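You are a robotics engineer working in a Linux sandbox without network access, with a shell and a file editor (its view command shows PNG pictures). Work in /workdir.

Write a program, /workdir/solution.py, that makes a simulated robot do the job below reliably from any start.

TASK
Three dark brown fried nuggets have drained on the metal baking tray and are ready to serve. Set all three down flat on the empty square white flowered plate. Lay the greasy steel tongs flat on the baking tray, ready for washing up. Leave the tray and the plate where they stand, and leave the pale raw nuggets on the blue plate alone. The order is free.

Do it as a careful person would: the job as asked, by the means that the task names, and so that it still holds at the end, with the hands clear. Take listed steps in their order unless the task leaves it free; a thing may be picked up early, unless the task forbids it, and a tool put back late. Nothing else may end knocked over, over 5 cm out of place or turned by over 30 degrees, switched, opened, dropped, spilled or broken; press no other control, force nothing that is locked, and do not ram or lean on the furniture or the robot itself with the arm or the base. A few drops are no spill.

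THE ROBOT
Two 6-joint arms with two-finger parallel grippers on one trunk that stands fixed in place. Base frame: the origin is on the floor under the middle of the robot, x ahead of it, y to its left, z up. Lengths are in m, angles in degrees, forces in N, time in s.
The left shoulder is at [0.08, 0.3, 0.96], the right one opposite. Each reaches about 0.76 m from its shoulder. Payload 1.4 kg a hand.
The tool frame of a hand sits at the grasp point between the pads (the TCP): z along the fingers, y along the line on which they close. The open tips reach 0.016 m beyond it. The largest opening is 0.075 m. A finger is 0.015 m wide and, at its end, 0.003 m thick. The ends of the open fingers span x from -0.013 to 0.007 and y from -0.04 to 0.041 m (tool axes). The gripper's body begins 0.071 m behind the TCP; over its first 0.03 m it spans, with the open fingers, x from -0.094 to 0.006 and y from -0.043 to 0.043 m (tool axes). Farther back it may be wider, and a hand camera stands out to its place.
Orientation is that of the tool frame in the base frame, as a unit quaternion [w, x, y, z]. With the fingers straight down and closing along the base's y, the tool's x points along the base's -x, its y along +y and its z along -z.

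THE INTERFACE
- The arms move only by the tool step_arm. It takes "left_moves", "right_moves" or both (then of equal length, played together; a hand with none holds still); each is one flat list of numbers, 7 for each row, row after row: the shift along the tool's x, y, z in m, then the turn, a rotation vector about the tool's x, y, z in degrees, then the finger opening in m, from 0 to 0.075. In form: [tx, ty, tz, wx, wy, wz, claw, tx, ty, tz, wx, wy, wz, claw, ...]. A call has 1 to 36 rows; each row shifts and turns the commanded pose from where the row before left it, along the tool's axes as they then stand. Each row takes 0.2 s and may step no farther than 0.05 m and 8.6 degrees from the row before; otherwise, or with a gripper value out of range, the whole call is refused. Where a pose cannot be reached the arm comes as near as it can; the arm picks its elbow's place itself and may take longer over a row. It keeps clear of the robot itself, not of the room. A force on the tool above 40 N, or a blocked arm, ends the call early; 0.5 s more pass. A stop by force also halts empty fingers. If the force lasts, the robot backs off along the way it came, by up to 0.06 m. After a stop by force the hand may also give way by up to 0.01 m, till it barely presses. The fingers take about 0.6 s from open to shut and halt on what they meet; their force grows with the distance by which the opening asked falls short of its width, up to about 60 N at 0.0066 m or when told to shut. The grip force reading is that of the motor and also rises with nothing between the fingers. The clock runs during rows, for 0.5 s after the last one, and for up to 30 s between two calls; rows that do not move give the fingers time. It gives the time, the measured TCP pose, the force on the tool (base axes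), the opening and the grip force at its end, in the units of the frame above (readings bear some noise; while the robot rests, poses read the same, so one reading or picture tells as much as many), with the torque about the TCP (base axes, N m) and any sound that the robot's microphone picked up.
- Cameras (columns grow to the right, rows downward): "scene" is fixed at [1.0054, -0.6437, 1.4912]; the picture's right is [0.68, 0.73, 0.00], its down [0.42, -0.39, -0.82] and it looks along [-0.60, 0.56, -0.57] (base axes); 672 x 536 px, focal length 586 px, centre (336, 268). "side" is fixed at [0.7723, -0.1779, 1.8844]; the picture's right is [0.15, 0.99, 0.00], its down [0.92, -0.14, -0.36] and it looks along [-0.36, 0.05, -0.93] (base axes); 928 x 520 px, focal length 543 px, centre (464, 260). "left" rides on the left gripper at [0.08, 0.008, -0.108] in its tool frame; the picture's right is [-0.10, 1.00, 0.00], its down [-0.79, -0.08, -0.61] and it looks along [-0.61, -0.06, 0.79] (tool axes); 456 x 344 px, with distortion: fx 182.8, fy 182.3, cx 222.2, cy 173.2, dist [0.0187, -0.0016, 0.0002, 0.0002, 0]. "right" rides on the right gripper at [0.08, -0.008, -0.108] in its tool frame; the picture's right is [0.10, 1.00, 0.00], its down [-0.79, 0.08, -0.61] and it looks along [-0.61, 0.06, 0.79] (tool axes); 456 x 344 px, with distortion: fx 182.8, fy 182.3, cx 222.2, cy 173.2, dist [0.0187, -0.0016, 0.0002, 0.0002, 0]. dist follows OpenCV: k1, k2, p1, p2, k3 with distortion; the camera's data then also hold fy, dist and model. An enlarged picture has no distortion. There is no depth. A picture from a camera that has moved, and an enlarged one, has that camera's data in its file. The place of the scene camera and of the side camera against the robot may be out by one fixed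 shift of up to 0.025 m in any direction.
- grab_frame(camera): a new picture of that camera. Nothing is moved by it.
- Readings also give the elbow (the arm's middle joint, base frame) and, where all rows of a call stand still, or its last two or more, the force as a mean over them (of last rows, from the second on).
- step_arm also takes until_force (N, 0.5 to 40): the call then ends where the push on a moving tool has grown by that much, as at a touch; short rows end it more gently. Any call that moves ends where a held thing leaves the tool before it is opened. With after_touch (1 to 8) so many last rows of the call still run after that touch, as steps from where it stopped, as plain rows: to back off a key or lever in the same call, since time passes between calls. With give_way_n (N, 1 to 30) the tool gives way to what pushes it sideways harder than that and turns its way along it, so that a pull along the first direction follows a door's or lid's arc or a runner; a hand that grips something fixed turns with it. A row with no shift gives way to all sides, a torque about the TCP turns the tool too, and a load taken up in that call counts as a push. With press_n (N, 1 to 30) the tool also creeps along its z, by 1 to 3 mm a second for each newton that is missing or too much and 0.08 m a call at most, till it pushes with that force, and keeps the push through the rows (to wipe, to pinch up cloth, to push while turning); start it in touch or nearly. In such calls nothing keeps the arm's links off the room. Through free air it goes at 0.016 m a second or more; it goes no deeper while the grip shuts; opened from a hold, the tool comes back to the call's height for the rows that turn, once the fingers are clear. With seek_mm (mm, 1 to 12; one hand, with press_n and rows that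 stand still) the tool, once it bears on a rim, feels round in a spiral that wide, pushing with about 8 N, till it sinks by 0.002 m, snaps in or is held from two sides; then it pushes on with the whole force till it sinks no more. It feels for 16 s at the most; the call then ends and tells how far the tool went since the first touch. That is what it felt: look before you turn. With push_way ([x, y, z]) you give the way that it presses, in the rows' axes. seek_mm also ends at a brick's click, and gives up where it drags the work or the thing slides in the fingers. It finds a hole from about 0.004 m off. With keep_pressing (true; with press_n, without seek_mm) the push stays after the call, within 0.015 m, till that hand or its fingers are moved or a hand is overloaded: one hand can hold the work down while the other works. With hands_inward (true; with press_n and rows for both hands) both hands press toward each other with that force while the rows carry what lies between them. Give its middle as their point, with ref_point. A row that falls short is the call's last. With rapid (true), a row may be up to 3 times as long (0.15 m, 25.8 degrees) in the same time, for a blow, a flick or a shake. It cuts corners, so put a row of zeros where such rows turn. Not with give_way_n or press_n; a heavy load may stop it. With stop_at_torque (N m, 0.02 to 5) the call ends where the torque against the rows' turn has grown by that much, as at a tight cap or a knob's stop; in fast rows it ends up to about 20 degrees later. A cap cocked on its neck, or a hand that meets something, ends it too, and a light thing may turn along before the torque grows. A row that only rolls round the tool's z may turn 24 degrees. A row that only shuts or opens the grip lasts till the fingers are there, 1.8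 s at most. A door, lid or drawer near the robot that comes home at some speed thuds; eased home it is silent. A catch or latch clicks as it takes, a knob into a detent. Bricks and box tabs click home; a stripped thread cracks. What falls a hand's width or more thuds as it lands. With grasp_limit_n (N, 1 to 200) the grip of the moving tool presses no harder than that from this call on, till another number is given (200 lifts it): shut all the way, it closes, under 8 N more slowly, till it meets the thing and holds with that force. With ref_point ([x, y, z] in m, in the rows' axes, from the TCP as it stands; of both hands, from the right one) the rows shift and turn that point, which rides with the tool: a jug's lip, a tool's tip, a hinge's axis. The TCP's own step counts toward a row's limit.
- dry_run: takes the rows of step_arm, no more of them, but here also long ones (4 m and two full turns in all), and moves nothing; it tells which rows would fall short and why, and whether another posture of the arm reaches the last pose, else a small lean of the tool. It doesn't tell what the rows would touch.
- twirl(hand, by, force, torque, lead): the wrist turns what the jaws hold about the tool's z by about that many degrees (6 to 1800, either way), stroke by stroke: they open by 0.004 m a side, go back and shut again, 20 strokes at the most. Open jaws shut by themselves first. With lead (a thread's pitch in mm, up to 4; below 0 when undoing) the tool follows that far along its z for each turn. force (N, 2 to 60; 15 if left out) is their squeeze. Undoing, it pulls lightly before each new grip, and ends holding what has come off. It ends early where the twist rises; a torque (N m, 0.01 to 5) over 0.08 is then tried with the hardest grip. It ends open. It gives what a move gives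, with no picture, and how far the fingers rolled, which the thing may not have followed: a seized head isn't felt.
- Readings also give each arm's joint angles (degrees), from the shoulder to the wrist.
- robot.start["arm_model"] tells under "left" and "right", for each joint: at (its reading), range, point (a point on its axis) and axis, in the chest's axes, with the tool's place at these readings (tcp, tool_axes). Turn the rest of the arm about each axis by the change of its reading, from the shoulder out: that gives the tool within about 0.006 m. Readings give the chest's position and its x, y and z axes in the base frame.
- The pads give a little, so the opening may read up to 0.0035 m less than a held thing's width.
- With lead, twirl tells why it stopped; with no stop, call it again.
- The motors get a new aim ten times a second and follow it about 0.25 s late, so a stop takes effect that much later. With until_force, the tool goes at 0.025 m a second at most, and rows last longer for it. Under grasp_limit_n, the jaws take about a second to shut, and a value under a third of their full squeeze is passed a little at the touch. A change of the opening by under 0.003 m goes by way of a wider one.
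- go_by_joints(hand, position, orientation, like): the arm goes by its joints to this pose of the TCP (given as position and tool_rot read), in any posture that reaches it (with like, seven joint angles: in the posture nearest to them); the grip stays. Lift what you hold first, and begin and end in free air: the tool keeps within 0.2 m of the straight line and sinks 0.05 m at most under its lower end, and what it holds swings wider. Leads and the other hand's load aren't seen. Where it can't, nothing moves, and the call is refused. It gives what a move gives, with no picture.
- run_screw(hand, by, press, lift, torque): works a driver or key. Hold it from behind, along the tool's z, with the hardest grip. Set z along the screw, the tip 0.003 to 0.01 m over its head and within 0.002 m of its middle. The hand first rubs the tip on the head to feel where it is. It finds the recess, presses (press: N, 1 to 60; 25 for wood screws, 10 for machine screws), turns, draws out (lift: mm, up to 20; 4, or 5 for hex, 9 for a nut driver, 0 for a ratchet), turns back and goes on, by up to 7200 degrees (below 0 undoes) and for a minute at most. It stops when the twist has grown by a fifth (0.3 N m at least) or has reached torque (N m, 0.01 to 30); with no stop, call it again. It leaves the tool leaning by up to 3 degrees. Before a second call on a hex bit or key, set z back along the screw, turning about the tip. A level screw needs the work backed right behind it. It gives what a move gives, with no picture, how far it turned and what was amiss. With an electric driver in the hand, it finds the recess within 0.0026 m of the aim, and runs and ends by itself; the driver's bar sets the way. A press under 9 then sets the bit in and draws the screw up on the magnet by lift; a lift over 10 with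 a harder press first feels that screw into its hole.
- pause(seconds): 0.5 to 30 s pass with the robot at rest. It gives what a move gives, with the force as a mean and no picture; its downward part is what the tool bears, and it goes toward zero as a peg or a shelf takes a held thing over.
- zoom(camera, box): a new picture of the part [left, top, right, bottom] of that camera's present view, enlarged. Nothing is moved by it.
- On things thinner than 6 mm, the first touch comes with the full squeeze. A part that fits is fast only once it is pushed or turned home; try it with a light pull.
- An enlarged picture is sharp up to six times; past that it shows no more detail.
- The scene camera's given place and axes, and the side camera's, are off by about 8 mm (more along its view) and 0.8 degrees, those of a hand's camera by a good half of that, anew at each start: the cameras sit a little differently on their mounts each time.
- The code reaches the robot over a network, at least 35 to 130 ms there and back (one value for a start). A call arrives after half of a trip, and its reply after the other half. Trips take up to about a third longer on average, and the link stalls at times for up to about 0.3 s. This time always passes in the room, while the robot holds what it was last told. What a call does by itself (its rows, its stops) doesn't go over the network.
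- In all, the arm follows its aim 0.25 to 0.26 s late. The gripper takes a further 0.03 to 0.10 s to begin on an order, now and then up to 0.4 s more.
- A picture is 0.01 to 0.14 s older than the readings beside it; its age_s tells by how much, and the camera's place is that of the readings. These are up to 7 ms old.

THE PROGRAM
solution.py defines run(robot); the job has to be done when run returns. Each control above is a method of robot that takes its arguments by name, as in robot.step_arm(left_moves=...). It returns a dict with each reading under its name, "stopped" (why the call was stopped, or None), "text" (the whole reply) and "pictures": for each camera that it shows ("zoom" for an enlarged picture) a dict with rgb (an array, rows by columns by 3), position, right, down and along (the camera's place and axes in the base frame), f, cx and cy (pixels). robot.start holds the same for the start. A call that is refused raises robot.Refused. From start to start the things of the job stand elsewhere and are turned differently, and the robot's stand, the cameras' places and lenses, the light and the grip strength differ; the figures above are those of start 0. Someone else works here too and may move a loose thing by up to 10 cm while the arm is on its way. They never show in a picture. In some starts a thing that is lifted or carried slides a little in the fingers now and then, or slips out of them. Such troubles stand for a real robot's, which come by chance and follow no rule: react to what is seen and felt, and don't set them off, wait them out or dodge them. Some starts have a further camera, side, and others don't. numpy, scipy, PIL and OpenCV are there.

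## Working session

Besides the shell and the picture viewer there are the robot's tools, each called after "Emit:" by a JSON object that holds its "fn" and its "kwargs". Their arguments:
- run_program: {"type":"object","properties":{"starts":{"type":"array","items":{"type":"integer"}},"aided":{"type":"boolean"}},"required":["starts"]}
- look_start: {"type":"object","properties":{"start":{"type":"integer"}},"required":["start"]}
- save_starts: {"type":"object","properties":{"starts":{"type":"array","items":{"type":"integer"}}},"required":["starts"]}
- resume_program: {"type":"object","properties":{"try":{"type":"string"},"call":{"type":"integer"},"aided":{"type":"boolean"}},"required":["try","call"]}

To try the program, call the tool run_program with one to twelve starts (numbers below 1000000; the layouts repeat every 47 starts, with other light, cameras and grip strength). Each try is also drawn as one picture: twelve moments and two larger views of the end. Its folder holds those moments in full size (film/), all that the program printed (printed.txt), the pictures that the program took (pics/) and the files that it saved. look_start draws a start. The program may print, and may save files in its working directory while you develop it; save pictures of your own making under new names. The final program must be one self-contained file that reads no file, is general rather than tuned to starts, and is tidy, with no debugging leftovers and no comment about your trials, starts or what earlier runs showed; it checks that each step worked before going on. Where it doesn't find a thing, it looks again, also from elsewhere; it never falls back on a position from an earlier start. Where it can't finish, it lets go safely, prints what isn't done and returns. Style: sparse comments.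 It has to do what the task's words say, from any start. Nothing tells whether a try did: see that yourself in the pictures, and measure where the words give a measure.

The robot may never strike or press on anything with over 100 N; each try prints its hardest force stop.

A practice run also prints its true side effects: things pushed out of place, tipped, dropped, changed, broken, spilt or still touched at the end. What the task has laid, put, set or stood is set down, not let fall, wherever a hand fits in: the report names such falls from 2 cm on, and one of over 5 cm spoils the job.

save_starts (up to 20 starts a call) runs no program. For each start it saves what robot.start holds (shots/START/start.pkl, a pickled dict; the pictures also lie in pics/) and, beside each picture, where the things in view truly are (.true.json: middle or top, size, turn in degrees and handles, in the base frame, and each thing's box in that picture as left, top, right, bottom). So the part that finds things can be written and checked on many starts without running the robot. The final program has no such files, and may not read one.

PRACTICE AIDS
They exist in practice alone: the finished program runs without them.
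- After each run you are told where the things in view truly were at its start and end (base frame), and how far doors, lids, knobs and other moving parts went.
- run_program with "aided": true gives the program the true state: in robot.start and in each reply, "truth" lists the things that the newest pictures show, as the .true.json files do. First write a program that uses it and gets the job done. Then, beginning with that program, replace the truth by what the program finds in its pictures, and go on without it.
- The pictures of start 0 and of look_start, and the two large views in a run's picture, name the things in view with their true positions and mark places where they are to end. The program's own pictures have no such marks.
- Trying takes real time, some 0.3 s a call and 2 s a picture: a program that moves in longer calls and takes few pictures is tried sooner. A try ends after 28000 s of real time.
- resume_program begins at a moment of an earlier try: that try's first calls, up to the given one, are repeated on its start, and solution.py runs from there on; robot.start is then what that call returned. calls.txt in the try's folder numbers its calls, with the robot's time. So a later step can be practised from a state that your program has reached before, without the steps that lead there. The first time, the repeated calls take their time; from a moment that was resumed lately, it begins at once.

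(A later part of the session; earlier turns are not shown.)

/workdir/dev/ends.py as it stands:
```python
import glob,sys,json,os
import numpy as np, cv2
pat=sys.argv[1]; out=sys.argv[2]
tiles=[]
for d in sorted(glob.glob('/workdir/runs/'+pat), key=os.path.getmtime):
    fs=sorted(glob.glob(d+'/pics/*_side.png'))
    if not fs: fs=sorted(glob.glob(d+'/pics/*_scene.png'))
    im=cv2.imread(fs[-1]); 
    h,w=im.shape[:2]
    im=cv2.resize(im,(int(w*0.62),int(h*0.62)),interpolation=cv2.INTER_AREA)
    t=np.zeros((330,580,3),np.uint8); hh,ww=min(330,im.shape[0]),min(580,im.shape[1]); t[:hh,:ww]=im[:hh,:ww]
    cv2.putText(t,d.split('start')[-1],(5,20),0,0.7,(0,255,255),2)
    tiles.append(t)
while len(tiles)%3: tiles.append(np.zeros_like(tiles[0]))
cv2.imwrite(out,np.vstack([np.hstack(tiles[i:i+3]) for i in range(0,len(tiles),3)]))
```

View /tmp/slid.png

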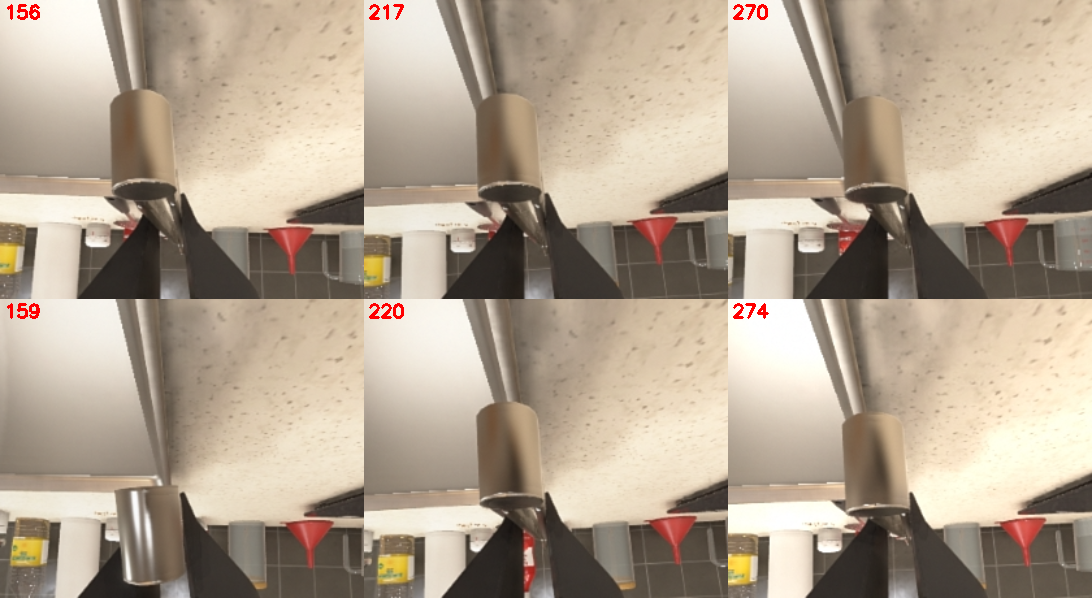

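Emit:
{"fn": "run_program", "kwargs": {"starts": [895639,18669,702089,76672,283345,307334,188033,383702,716537,535064,794010,470038]}}

```text
start 895639: the program ran to its end; ended at 227 s after 155 calls; force stops 0; side effects: none; picture: runs/039_start895639/film.png
truly, at the start (base frame, m): fried chicken nugget middle [0.49, -0.13, 0.934], turned -90.0 degrees; nugget plate top [0.605, -0.36, 0.919], turned -90.0 degrees; fried chicken nugget middle [0.51, -0.03, 0.933], turned -90.0 degrees; fried chicken nugget middle [0.59, -0.1, 0.933], turned -90.0 degrees; tongs middle [0.765, 0.13, 0.928], turned 7.0 degrees; baking sheet top [0.6, -0.08, 0.918], turned 0.0 degrees; tea towel middle [0.599, 0.46, 0.917]; square flowered plate middle [0.605, -0.36, 0.929], turned -90.0 degrees; baking tray middle [0.6, -0.08, 0.923], turned 0.0 degrees; kitchen scale tare button middle [0.769, 0.325, 0.933], slid to -0.0 (shut 0.0, open 0.002); left cupboard door middle [0.522, 0.195, 0.513], turned to 0.0 degrees (shut 0.0, open 108.0); right cupboard door middle [0.522, -0.261, 0.513], turned to 0.0 degrees (shut 0.0, open 108.0)
truly, at the end (base frame, m): fried chicken nugget middle [0.628, -0.393, 0.935], turned -179.0 degrees; nugget plate top [0.604, -0.359, 0.919], turned -90.0 degrees; fried chicken nugget middle [0.642, -0.319, 0.934], turned -142.0 degrees; fried chicken nugget middle [0.551, -0.349, 0.934], turned -111.0 degrees; tongs middle [0.599, -0.063, 0.932], turned -26.0 degrees; baking sheet top [0.6, -0.08, 0.918], turned 0.0 degrees; tea towel middle [0.599, 0.46, 0.917]; square flowered plate middle [0.604, -0.359, 0.929], turned -90.0 degrees
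truly, parts that move: kitchen scale tare button slides from 0 (shut) to 2 (open) mm: -0 at the start, -0 to -0 on the way, -0 at the end; left cupboard door turns from 0 (shut) to 108 (open) degrees: 0 at the start, 0 to 0 on the way, 0 at the end; right cupboard door turns from 0 (shut) to 108 (open) degrees: 0 at the start, 0 to 0 on the way, 0 at the end
Done: the nuggets are on the plate and the tongs on the tray.

start 18669: the program ran to its end; ended at 222 s after 145 calls; force stops 0; side effects: none; picture: runs/039_start18669/film.png
truly, at the start (base frame, m): fried chicken nugget middle [0.49, -0.18, 0.934], turned -90.0 degrees; nugget plate top [0.588, -0.415, 0.919], turned -2.0 degrees; fried chicken nugget middle [0.51, -0.08, 0.933], turned -90.0 degrees; fried chicken nugget middle [0.59, -0.15, 0.933], turned -90.0 degrees; tongs middle [0.726, 0.08, 0.928], turned -8.0 degrees; baking sheet top [0.6, -0.13, 0.918], turned 0.0 degrees; tea towel middle [0.599, 0.41, 0.917]; square flowered plate middle [0.588, -0.415, 0.929], turned -2.0 degrees; baking tray middle [0.6, -0.13, 0.923], turned 0.0 degrees; kitchen scale tare button middle [0.769, 0.275, 0.933], slid to -0.0 (shut 0.0, open 0.002); left cupboard door middle [0.522, 0.145, 0.513], turned to 0.0 degrees (shut 0.0, open 108.0); right cupboard door middle [0.522, -0.311, 0.513], turned to 0.0 degrees (shut 0.0, open 108.0)
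truly, at the end (base frame, m): fried chicken nugget middle [0.633, -0.449, 0.935], turned -59.0 degrees; nugget plate top [0.588, -0.415, 0.919], turned -2.0 degrees; fried chicken nugget middle [0.571, -0.448, 0.934], turned -156.0 degrees; fried chicken nugget middle [0.602, -0.371, 0.934], turned -112.0 degrees; tongs middle [0.599, -0.119, 0.932], turned -24.0 degrees; baking sheet top [0.6, -0.13, 0.918], turned 0.0 degrees; square flowered plate middle [0.588, -0.415, 0.929], turned -2.0 degrees; tea towel middle [0.599, 0.41, 0.917]
truly, parts that move: kitchen scale tare button slides from 0 (shut) to 2 (open) mm: -0 at the start, -0 to -0 on the way, -0 at the end; left cupboard door turns from 0 (shut) to 108 (open) degrees: 0 at the start, 0 to 0 on the way, 0 at the end; right cupboard door turns from 0 (shut) to 108 (open) degrees: 0 at the start, 0 to 0 on the way, 0 at the end
Done: the nuggets are on the plate and the tongs on the tray.

start 702089: the program ran to its end; ended at 230 s after 158 calls; force stops 0; side effects: none; picture: runs/039_start702089/film.png
truly, at the start (base frame, m): fried chicken nugget middle [0.49, -0.18, 0.934], turned -90.0 degrees; nugget plate top [0.583, -0.426, 0.919], turned 88.0 degrees; fried chicken nugget middle [0.51, -0.08, 0.933], turned -90.0 degrees; fried chicken nugget middle [0.59, -0.15, 0.933], turned -90.0 degrees; tongs middle [0.608, 0.173, 0.928], turned 171.0 degrees; baking sheet top [0.6, -0.13, 0.918], turned 0.0 degrees; tea towel middle [0.599, 0.41, 0.917]; square flowered plate middle [0.583, -0.426, 0.929], turned 88.0 degrees; baking tray middle [0.6, -0.13, 0.923], turned 0.0 degrees; right cupboard door middle [0.522, -0.311, 0.513], turned to 0.0 degrees (shut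 0.0, open 108.0)
truly, at the end (base frame, m): fried chicken nugget middle [0.615, -0.47, 0.935], turned -57.0 degrees; nugget plate top [0.583, -0.425, 0.919], turned 88.0 degrees; fried chicken nugget middle [0.548, -0.437, 0.934], turned -143.0 degrees; fried chicken nugget middle [0.611, -0.385, 0.934], turned -122.0 degrees; tongs middle [0.603, -0.15, 0.932], turned 156.0 degrees; baking sheet top [0.6, -0.13, 0.918], turned 0.0 degrees; square flowered plate middle [0.583, -0.425, 0.929], turned 88.0 degrees; tea towel middle [0.599, 0.41, 0.917]
truly, parts that move: right cupboard door turns from 0 (shut) to 108 (open) degrees: 0 at the start, 0 to 0 on the way, 0 at the end; kitchen scale tare button slides from 0 (shut) to 2 (open) mm: -0 at the start, -0 to -0 on the way, -0 at the end; left cupboard door turns from 0 (shut) to 108 (open) degrees: 0 at the start, 0 to 0 on the way, 0 at the end
Done: the nuggets are on the plate and the tongs on the tray.

start 76672: the program ran to its end; ended at 244 s after 163 calls; force stops 0; side effects: none; picture: runs/039_start76672/film.png
truly, at the start (base frame, m): fried chicken nugget middle [0.49, -0.13, 0.934], turned -90.0 degrees; nugget plate top [0.576, -0.445, 0.919], turned -82.0 degrees; fried chicken nugget middle [0.51, -0.03, 0.933], turned -90.0 degrees; fried chicken nugget middle [0.59, -0.1, 0.933], turned -90.0 degrees; tongs middle [0.656, 0.198, 0.928], turned 159.0 degrees; baking sheet top [0.6, -0.08, 0.918], turned 0.0 degrees; tea towel middle [0.599, 0.46, 0.917]; square flowered plate middle [0.576, -0.445, 0.929], turned -82.0 degrees; baking tray middle [0.6, -0.08, 0.923], turned 0.0 degrees; kitchen scale tare button middle [0.769, 0.325, 0.933], slid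 to -0.0 (shut 0.0, open 0.002); left cupboard door middle [0.522, 0.195, 0.513], turned to 0.0 degrees (shut 0.0, open 108.0); right cupboard door middle [0.522, -0.261, 0.513], turned to 0.0 degrees (shut 0.0, open 108.0)
truly, at the end (base frame, m): fried chicken nugget middle [0.616, -0.472, 0.935], turned -74.0 degrees; nugget plate top [0.575, -0.445, 0.919], turned -82.0 degrees; fried chicken nugget middle [0.535, -0.477, 0.934], turned -139.0 degrees; fried chicken nugget middle [0.567, -0.395, 0.934], turned -103.0 degrees; tongs middle [0.594, -0.09, 0.932], turned 155.0 degrees; baking sheet top [0.6, -0.08, 0.918], turned 0.0 degrees; square flowered plate middle [0.575, -0.445, 0.929], turned -82.0 degrees; tea towel middle [0.599, 0.46, 0.917]
truly, parts that move: kitchen scale tare button slides from 0 (shut) to 2 (open) mm: -0 at the start, -0 to -0 on the way, -0 at the end; left cupboard door turns from 0 (shut) to 108 (open) degrees: 0 at the start, 0 to 0 on the way, 0 at the end; right cupboard door turns from 0 (shut) to 108 (open) degrees: 0 at the start, 0 to 0 on the way, 0 at the end; top drawer slides from 0 (shut) to 475 (open) mm: 0 at the start, 0 to 0 on the way, 0 at the end
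Done: the nuggets are on the plate and the tongs on the tray.

start 283345: the program ran to its end; ended at 375 s after 246 calls; force stops 0; side effects: none; picture: runs/039_start283345/film.png
truly, at the start (base frame, m): fried chicken nugget middle [0.49, -0.03, 0.934], turned -90.0 degrees; nugget plate top [0.577, -0.29, 0.919], turned -87.0 degrees; fried chicken nugget middle [0.51, 0.07, 0.933], turned -90.0 degrees; fried chicken nugget middle [0.59, 0.0, 0.933], turned -90.0 degrees; tongs middle [0.686, 0.351, 0.928], turned 0.0 degrees; baking sheet top [0.6, 0.02, 0.918], turned 0.0 degrees; square flowered plate middle [0.577, -0.29, 0.929], turned -87.0 degrees; tea towel middle [0.599, 0.56, 0.917]; baking tray middle [0.6, 0.02, 0.923], turned 0.0 degrees; left cupboard door middle [0.522, 0.295, 0.513], turned to 0.0 degrees (shut 0.0, open 108.0); kitchen scale tare button middle [0.769, 0.425, 0.933], slid to -0.0 (shut 0.0, open 0.002)
truly, at the end (base frame, m): fried chicken nugget middle [0.625, -0.314, 0.935], turned -161.0 degrees; nugget plate top [0.579, -0.291, 0.919], turned -88.0 degrees; fried chicken nugget middle [0.554, -0.321, 0.934], turned -138.0 degrees; fried chicken nugget middle [0.576, -0.245, 0.934], turned -138.0 degrees; tongs middle [0.603, 0.036, 0.932], turned -26.0 degrees; baking sheet top [0.6, 0.02, 0.918], turned 0.0 degrees; tea towel middle [0.599, 0.56, 0.917]; square flowered plate middle [0.579, -0.291, 0.929], turned -88.0 degrees
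truly, parts that move: left cupboard door turns from 0 (shut) to 108 (open) degrees: 0 at the start, 0 to 0 on the way, 0 at the end; kitchen scale tare button slides from 0 (shut) to 2 (open) mm: -0 at the start, -0 to -0 on the way, -0 at the end; right cupboard door turns from 0 (shut) to 108 (open) degrees: 0 at the start, 0 to 0 on the way, 0 at the end
Setback: the tongs have slid in the fingers
Done: the nuggets are on the plate and the tongs on the tray.

start 307334: the program ran to its end; ended at 227 s after 149 calls; force stops 0; side effects: none; picture: runs/039_start307334/film.png
truly, at the start (base frame, m): fried chicken nugget middle [0.49, -0.03, 0.934], turned -90.0 degrees; nugget plate top [0.605, -0.26, 0.919], turned -90.0 degrees; fried chicken nugget middle [0.51, 0.07, 0.933], turned -90.0 degrees; fried chicken nugget middle [0.59, 0.0, 0.933], turned -90.0 degrees; tongs middle [0.681, 0.227, 0.928], turned 167.0 degrees; baking sheet top [0.6, 0.02, 0.918], turned 0.0 degrees; square flowered plate middle [0.605, -0.26, 0.929], turned -90.0 degrees; tea towel middle [0.599, 0.56, 0.917]; baking tray middle [0.6, 0.02, 0.923], turned 0.0 degrees; left cupboard door middle [0.522, 0.295, 0.513], turned to 0.0 degrees (shut 0.0, open 108.0); kitchen scale tare button middle [0.769, 0.425, 0.933], slid to -0.0 (shut 0.0, open 0.002)
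truly, at the end (base frame, m): fried chicken nugget middle [0.63, -0.301, 0.935], turned -152.0 degrees; nugget plate top [0.605, -0.26, 0.919], turned -90.0 degrees; fried chicken nugget middle [0.636, -0.212, 0.934], turned -122.0 degrees; fried chicken nugget middle [0.56, -0.248, 0.934], turned -103.0 degrees; tongs middle [0.602, 0.003, 0.932], turned 156.0 degrees; baking sheet top [0.6, 0.02, 0.918], turned 0.0 degrees; tea towel middle [0.599, 0.56, 0.917]
truly, parts that move: left cupboard door turns from 0 (shut) to 108 (open) degrees: 0 at the start, 0 to 0 on the way, 0 at the end; kitchen scale tare button slides from 0 (shut) to 2 (open) mm: -0 at the start, -0 to -0 on the way, -0 at the end; right cupboard door turns from 0 (shut) to 108 (open) degrees: 0 at the start, 0 to 0 on the way, 0 at the end
Done: the nuggets are on the plate and the tongs on the tray.

start 188033: the program ran to its end; ended at 234 s after 158 calls; force stops 0; side effects: none; picture: runs/039_start188033/film.png
truly, at the start (base frame, m): fried chicken nugget middle [0.49, -0.03, 0.934], turned -90.0 degrees; nugget plate top [0.605, -0.26, 0.919], turned -90.0 degrees; fried chicken nugget middle [0.51, 0.07, 0.933], turned -90.0 degrees; fried chicken nugget middle [0.59, 0.0, 0.933], turned -90.0 degrees; tongs middle [0.702, 0.332, 0.928], turned -7.0 degrees; baking sheet top [0.6, 0.02, 0.918], turned 0.0 degrees; square flowered plate middle [0.605, -0.26, 0.929], turned -90.0 degrees; tea towel middle [0.599, 0.56, 0.917]; baking tray middle [0.6, 0.02, 0.923], turned 0.0 degrees; left cupboard door middle [0.522, 0.295, 0.513], turned to 0.0 degrees (shut 0.0, open 108.0); kitchen scale tare button middle [0.769, 0.425, 0.933], slid to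 -0.0 (shut 0.0, open 0.002)
truly, at the end (base frame, m): fried chicken nugget middle [0.628, -0.299, 0.935], turned -161.0 degrees; nugget plate top [0.605, -0.26, 0.919], turned -90.0 degrees; fried chicken nugget middle [0.642, -0.211, 0.934], turned -129.0 degrees; fried chicken nugget middle [0.56, -0.247, 0.934], turned -101.0 degrees; tongs middle [0.603, 0.042, 0.932], turned -24.0 degrees; baking sheet top [0.6, 0.02, 0.918], turned 0.0 degrees; tea towel middle [0.599, 0.56, 0.917]
truly, parts that move: left cupboard door turns from 0 (shut) to 108 (open) degrees: 0 at the start, 0 to 0 on the way, 0 at the end; kitchen scale tare button slides from 0 (shut) to 2 (open) mm: -0 at the start, -0 to -0 on the way, -0 at the end; right cupboard door turns from 0 (shut) to 108 (open) degrees: 0 at the start, 0 to 0 on the way, 0 at the end
Done: the nuggets are on the plate and the tongs on the tray.

start 383702: the program ran to its end; ended at 248 s after 178 calls; force stops 0; side effects: none; picture: runs/039_start383702/film.png
truly, at the start (base frame, m): fried chicken nugget middle [0.49, -0.13, 0.934], turned -90.0 degrees; nugget plate top [0.583, -0.408, 0.919], turned 179.0 degrees; fried chicken nugget middle [0.51, -0.03, 0.933], turned -90.0 degrees; fried chicken nugget middle [0.59, -0.1, 0.933], turned -90.0 degrees; tongs middle [0.569, 0.182, 0.927], turned 40.0 degrees; baking sheet top [0.6, -0.08, 0.918], turned 0.0 degrees; tea towel middle [0.599, 0.46, 0.917]; square flowered plate middle [0.583, -0.408, 0.929], turned 179.0 degrees; baking tray middle [0.6, -0.08, 0.923], turned 0.0 degrees; kitchen scale tare button middle [0.769, 0.325, 0.933], slid to -0.0 (shut 0.0, open 0.002); left cupboard door middle [0.522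, 0.195, 0.513], turned to 0.0 degrees (shut 0.0, open 108.0); right cupboard door middle [0.522, -0.261, 0.513], turned to 0.0 degrees (shut 0.0, open 108.0)
truly, at the end (base frame, m): fried chicken nugget middle [0.601, -0.451, 0.935], turned 176.0 degrees; nugget plate top [0.583, -0.408, 0.919], turned 179.0 degrees; fried chicken nugget middle [0.62, -0.384, 0.934], turned -142.0 degrees; fried chicken nugget middle [0.538, -0.406, 0.934], turned -132.0 degrees; tongs middle [0.605, -0.052, 0.932], turned -25.0 degrees; baking sheet top [0.6, -0.08, 0.918], turned 0.0 degrees; tea towel middle [0.599, 0.46, 0.917]; square flowered plate middle [0.583, -0.408, 0.929], turned 179.0 degrees
truly, parts that move: kitchen scale tare button slides from 0 (shut) to 2 (open) mm: -0 at the start, -0 to -0 on the way, -0 at the end; left cupboard door turns from 0 (shut) to 108 (open) degrees: 0 at the start, 0 to 0 on the way, 0 at the end; right cupboard door turns from 0 (shut) to 108 (open) degrees: 0 at the start, 0 to 0 on the way, 0 at the end
Done: the nuggets are on the plate and the tongs on the tray.

start 716537: the program ran to its end; ended at 276 s after 182 calls; force stops 0; side effects: none; picture: runs/039_start716537/film.png
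truly, at the start (base frame, m): fried chicken nugget middle [0.49, -0.03, 0.934], turned -90.0 degrees; nugget plate top [0.571, -0.273, 0.919], turned -93.0 degrees; fried chicken nugget middle [0.51, 0.07, 0.933], turned -90.0 degrees; fried chicken nugget middle [0.59, 0.0, 0.933], turned -90.0 degrees; tongs middle [0.687, 0.289, 0.928], turned -11.0 degrees; baking sheet top [0.6, 0.02, 0.918], turned 0.0 degrees; square flowered plate middle [0.571, -0.273, 0.929], turned -93.0 degrees; tea towel middle [0.599, 0.56, 0.917]; baking tray middle [0.6, 0.02, 0.923], turned 0.0 degrees; left cupboard door middle [0.522, 0.295, 0.513], turned to 0.0 degrees (shut 0.0, open 108.0); kitchen scale tare button middle [0.769, 0.425, 0.933], slid to -0.0 (shut 0.0, open 0.002)
truly, at the end (base frame, m): fried chicken nugget middle [0.61, -0.305, 0.935], turned -141.0 degrees; nugget plate top [0.571, -0.273, 0.919], turned -93.0 degrees; fried chicken nugget middle [0.576, -0.219, 0.934], turned -97.0 degrees; fried chicken nugget middle [0.526, -0.287, 0.934], turned -140.0 degrees; tongs middle [0.603, 0.042, 0.932], turned -24.0 degrees; baking sheet top [0.6, 0.02, 0.918], turned 0.0 degrees; tea towel middle [0.599, 0.56, 0.917]; square flowered plate middle [0.571, -0.273, 0.929], turned -93.0 degrees
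truly, parts that move: left cupboard door turns from 0 (shut) to 108 (open) degrees: 0 at the start, 0 to 0 on the way, 0 at the end; kitchen scale tare button slides from 0 (shut) to 2 (open) mm: -0 at the start, -0 to -0 on the way, -0 at the end; right cupboard door turns from 0 (shut) to 108 (open) degrees: 0 at the start, 0 to 0 on the way, 0 at the end
Done: the nuggets are on the plate and the tongs on the tray.

start 535064: the program ran to its end; ended at 219 s after 143 calls; force stops 0; side effects: none; picture: runs/039_start535064/film.png
truly, at the start (base frame, m): fried chicken nugget middle [0.39, -0.13, 0.934], turned -90.0 degrees; nugget plate top [0.476, -0.372, 0.919], turned -92.0 degrees; fried chicken nugget middle [0.41, -0.03, 0.933], turned -90.0 degrees; fried chicken nugget middle [0.49, -0.1, 0.933], turned -90.0 degrees; tongs middle [0.622, 0.14, 0.928], turned 4.0 degrees; baking sheet top [0.5, -0.08, 0.918], turned 0.0 degrees; tea towel middle [0.499, 0.46, 0.917]; square flowered plate middle [0.476, -0.372, 0.929], turned -92.0 degrees; kitchen scale tare button middle [0.669, 0.325, 0.933], slid to -0.0 (shut 0.0, open 0.002); baking tray middle [0.5, -0.08, 0.923], turned 0.0 degrees
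truly, at the end (base frame, m): fried chicken nugget middle [0.512, -0.4, 0.935], turned -155.0 degrees; nugget plate top [0.476, -0.371, 0.919], turned -92.0 degrees; fried chicken nugget middle [0.433, -0.4, 0.934], turned -140.0 degrees; fried chicken nugget middle [0.468, -0.329, 0.934], turned -103.0 degrees; tongs middle [0.497, -0.063, 0.932], turned -25.0 degrees; baking sheet top [0.501, -0.08, 0.918], turned 0.0 degrees; tea towel middle [0.499, 0.46, 0.917]; square flowered plate middle [0.476, -0.371, 0.929], turned -92.0 degrees; trivet middle [0.54, 0.77, 0.923], turned -90.0 degrees
truly, parts that move: kitchen scale tare button slides from 0 (shut) to 2 (open) mm: -0 at the start, -0 to -0 on the way, -0 at the end; right cupboard door turns from 0 (shut) to 108 (open) degrees: 0 at the start, 0 to 0 on the way, 0 at the end
Done: the nuggets are on the plate and the tongs on the tray.

start 794010: the program ran to its end; ended at 354 s after 220 calls; force stops 0; side effects: none; picture: runs/039_start794010/film.png
truly, at the start (base frame, m): fried chicken nugget middle [0.54, 0.02, 0.934], turned -90.0 degrees; nugget plate top [0.655, -0.21, 0.919], turned -90.0 degrees; fried chicken nugget middle [0.56, 0.12, 0.933], turned -90.0 degrees; fried chicken nugget middle [0.64, 0.05, 0.933], turned -90.0 degrees; tongs middle [0.677, 0.306, 0.928], turned 18.0 degrees; baking sheet top [0.65, 0.07, 0.918], turned 0.0 degrees; square flowered plate middle [0.655, -0.21, 0.929], turned -90.0 degrees; baking tray middle [0.65, 0.07, 0.923], turned 0.0 degrees; tea towel middle [0.649, 0.61, 0.917]; left cupboard door middle [0.572, 0.345, 0.513], turned to 0.0 degrees (shut 0.0, open 108.0)
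truly, at the end (base frame, m): fried chicken nugget middle [0.666, -0.254, 0.935], turned -146.0 degrees; nugget plate top [0.655, -0.21, 0.919], turned -90.0 degrees; fried chicken nugget middle [0.643, -0.168, 0.934], turned 1.0 degrees; fried chicken nugget middle [0.596, -0.232, 0.934], turned -169.0 degrees; tongs middle [0.658, 0.096, 0.932], turned -21.0 degrees; baking sheet top [0.651, 0.07, 0.918], turned 0.0 degrees; tea towel middle [0.649, 0.61, 0.917]
truly, parts that move: left cupboard door turns from 0 (shut) to 108 (open) degrees: 0 at the start, 0 to 0 on the way, 0 at the end; right cupboard door turns from 0 (shut) to 108 (open) degrees: 0 at the start, 0 to 0 on the way, 0 at the end; kitchen scale tare button slides from 0 (shut) to 2 (open) mm: -0 at the start, -0 to -0 on the way, -0 at the end
Setback: the nugget may have been moved
Done: the nuggets are on the plate and the tongs on the tray.

start 470038: the program ran to its end; ended at 234 s after 169 calls; force stops 0; side effects: none; picture: runs/039_start470038/film.png
truly, at the start (base frame, m): fried chicken nugget middle [0.54, -0.18, 0.934], turned -90.0 degrees; nugget plate top [0.655, -0.41, 0.919], turned -90.0 degrees; fried chicken nugget middle [0.56, -0.08, 0.933], turned -90.0 degrees; fried chicken nugget middle [0.64, -0.15, 0.933], turned -90.0 degrees; tongs middle [0.766, 0.139, 0.928], turned 24.0 degrees; baking sheet top [0.65, -0.13, 0.918], turned 0.0 degrees; tea towel middle [0.649, 0.41, 0.917]; square flowered plate middle [0.655, -0.41, 0.929], turned -90.0 degrees; baking tray middle [0.65, -0.13, 0.923], turned 0.0 degrees; kitchen scale tare button middle [0.819, 0.275, 0.933], slid to -0.0 (shut 0.0, open 0.002); left cupboard door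 middle [0.572, 0.145, 0.513], turned to 0.0 degrees (shut 0.0, open 108.0)
truly, at the end (base frame, m): fried chicken nugget middle [0.632, -0.459, 0.935], turned -55.0 degrees; nugget plate top [0.655, -0.411, 0.919], turned -90.0 degrees; fried chicken nugget middle [0.691, -0.365, 0.934], turned -172.0 degrees; fried chicken nugget middle [0.613, -0.378, 0.934], turned -122.0 degrees; tongs middle [0.648, -0.12, 0.932], turned -27.0 degrees; baking sheet top [0.65, -0.13, 0.918], turned 0.0 degrees; tea towel middle [0.649, 0.41, 0.917]; square flowered plate middle [0.655, -0.411, 0.929], turned -90.0 degrees
truly, parts that move: kitchen scale tare button slides from 0 (shut) to 2 (open) mm: -0 at the start, -0 to -0 on the way, -0 at the end; left cupboard door turns from 0 (shut) to 108 (open) degrees: 0 at the start, 0 to 0 on the way, 0 at the end; right cupboard door turns from 0 (shut) to 108 (open) degrees: 0 at the start, 0 to 0 on the way, 0 at the end
Done: the nuggets are on the plate and the tongs on the tray.
```

```bash
cd /workdir; python3 dev/ends.py '039_*' /tmp/e.png; python3 -c "
import cv2
cv2.imwrite('/tmp/ends039.png',cv2.resize(cv2.imread('/tmp/e.png'),None,fx=.7,fy=.7,interpolation=cv2.INTER_AREA))"; cmp solution.py runs/039_start470038/solution.py && cmp solution.py runs/038_start39903/solution.py && echo same; cat runs/03[89]_*/printed.txt | cut -c1-110 | sort | uniq -c; grep -cE "#dev|truth|pickle|open\(" solution.py
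```

```text
same
     24 Done: the nuggets are on the plate and the tongs on the tray.
      1 Setback: the nugget may have been moved
      1 Setback: the right hand was stopped: stopped in row 3 (right hand): the held thing left the tool; the commande
      4 Setback: the tongs have slid in the fingers
0
```

View /tmp/ends039.png

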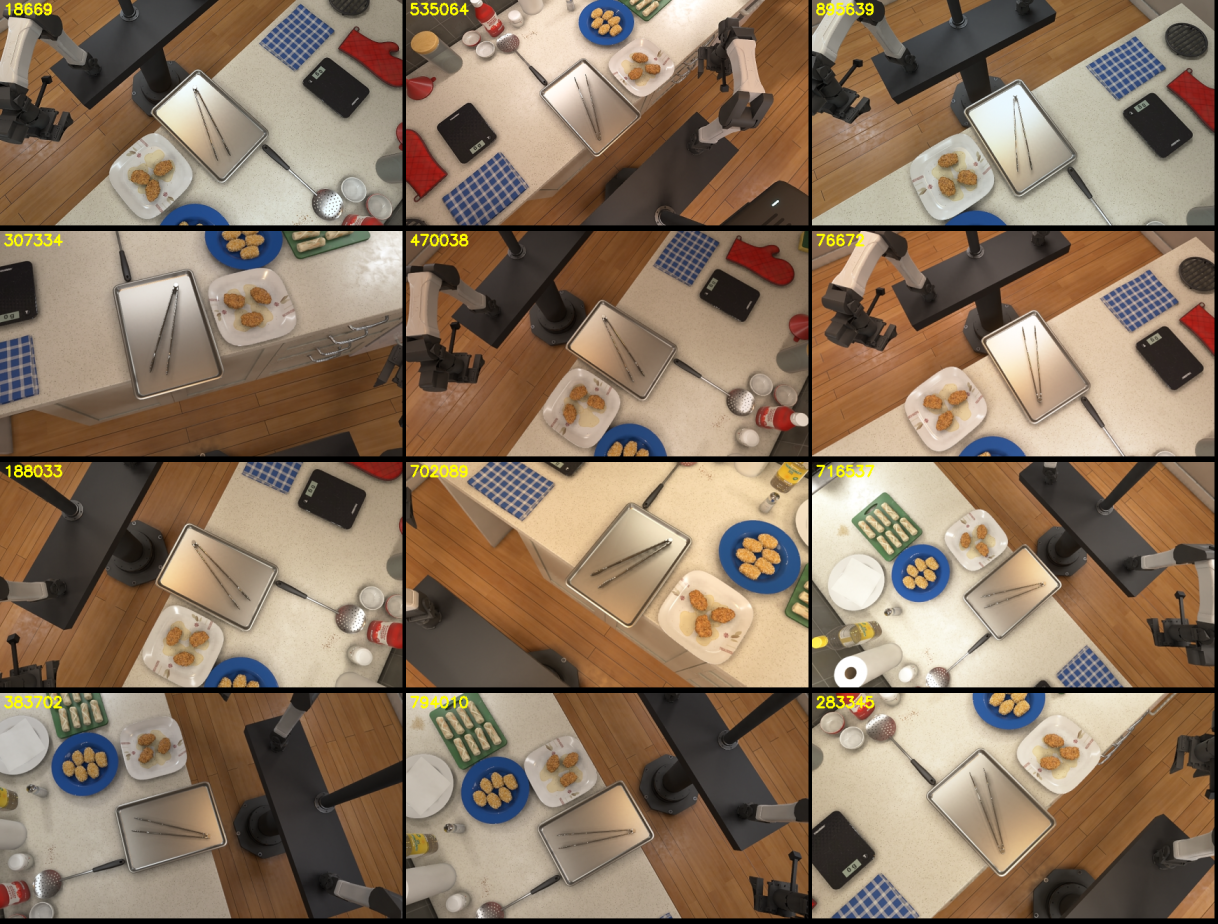

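```bash
cd /workdir/runs; ls | sed 's/_start.*//' | uniq -c | awk '{printf "%s:%s ", $2,$1}'; echo; for d in 00[1-4]_*; do echo "$d lines=$(wc -l < $d/solution.py) truth=$(grep -c truth $d/solution.py) calls=$(wc -l < $d/calls.txt)"; done | head -12; grep -L "^Done" 019_*/printed.txt 031_*/printed.txt 03[23]_*/printed.txt
```

```text
004:1 005:1 006:1 007:2 008:2 009:2 010:3 011:1 012:3 013:6 014:4 015:5 017:6 018:12 019:12 020:1 021:1 022:1 023:1 024:6 025:2 026:5 027:4 028:2 029:3 030:1 031:12 032:12 033:12 034:1 035:1 036:1 037:6 038:12 039:12 
004_start0 lines=53 truth=0 calls=5
```

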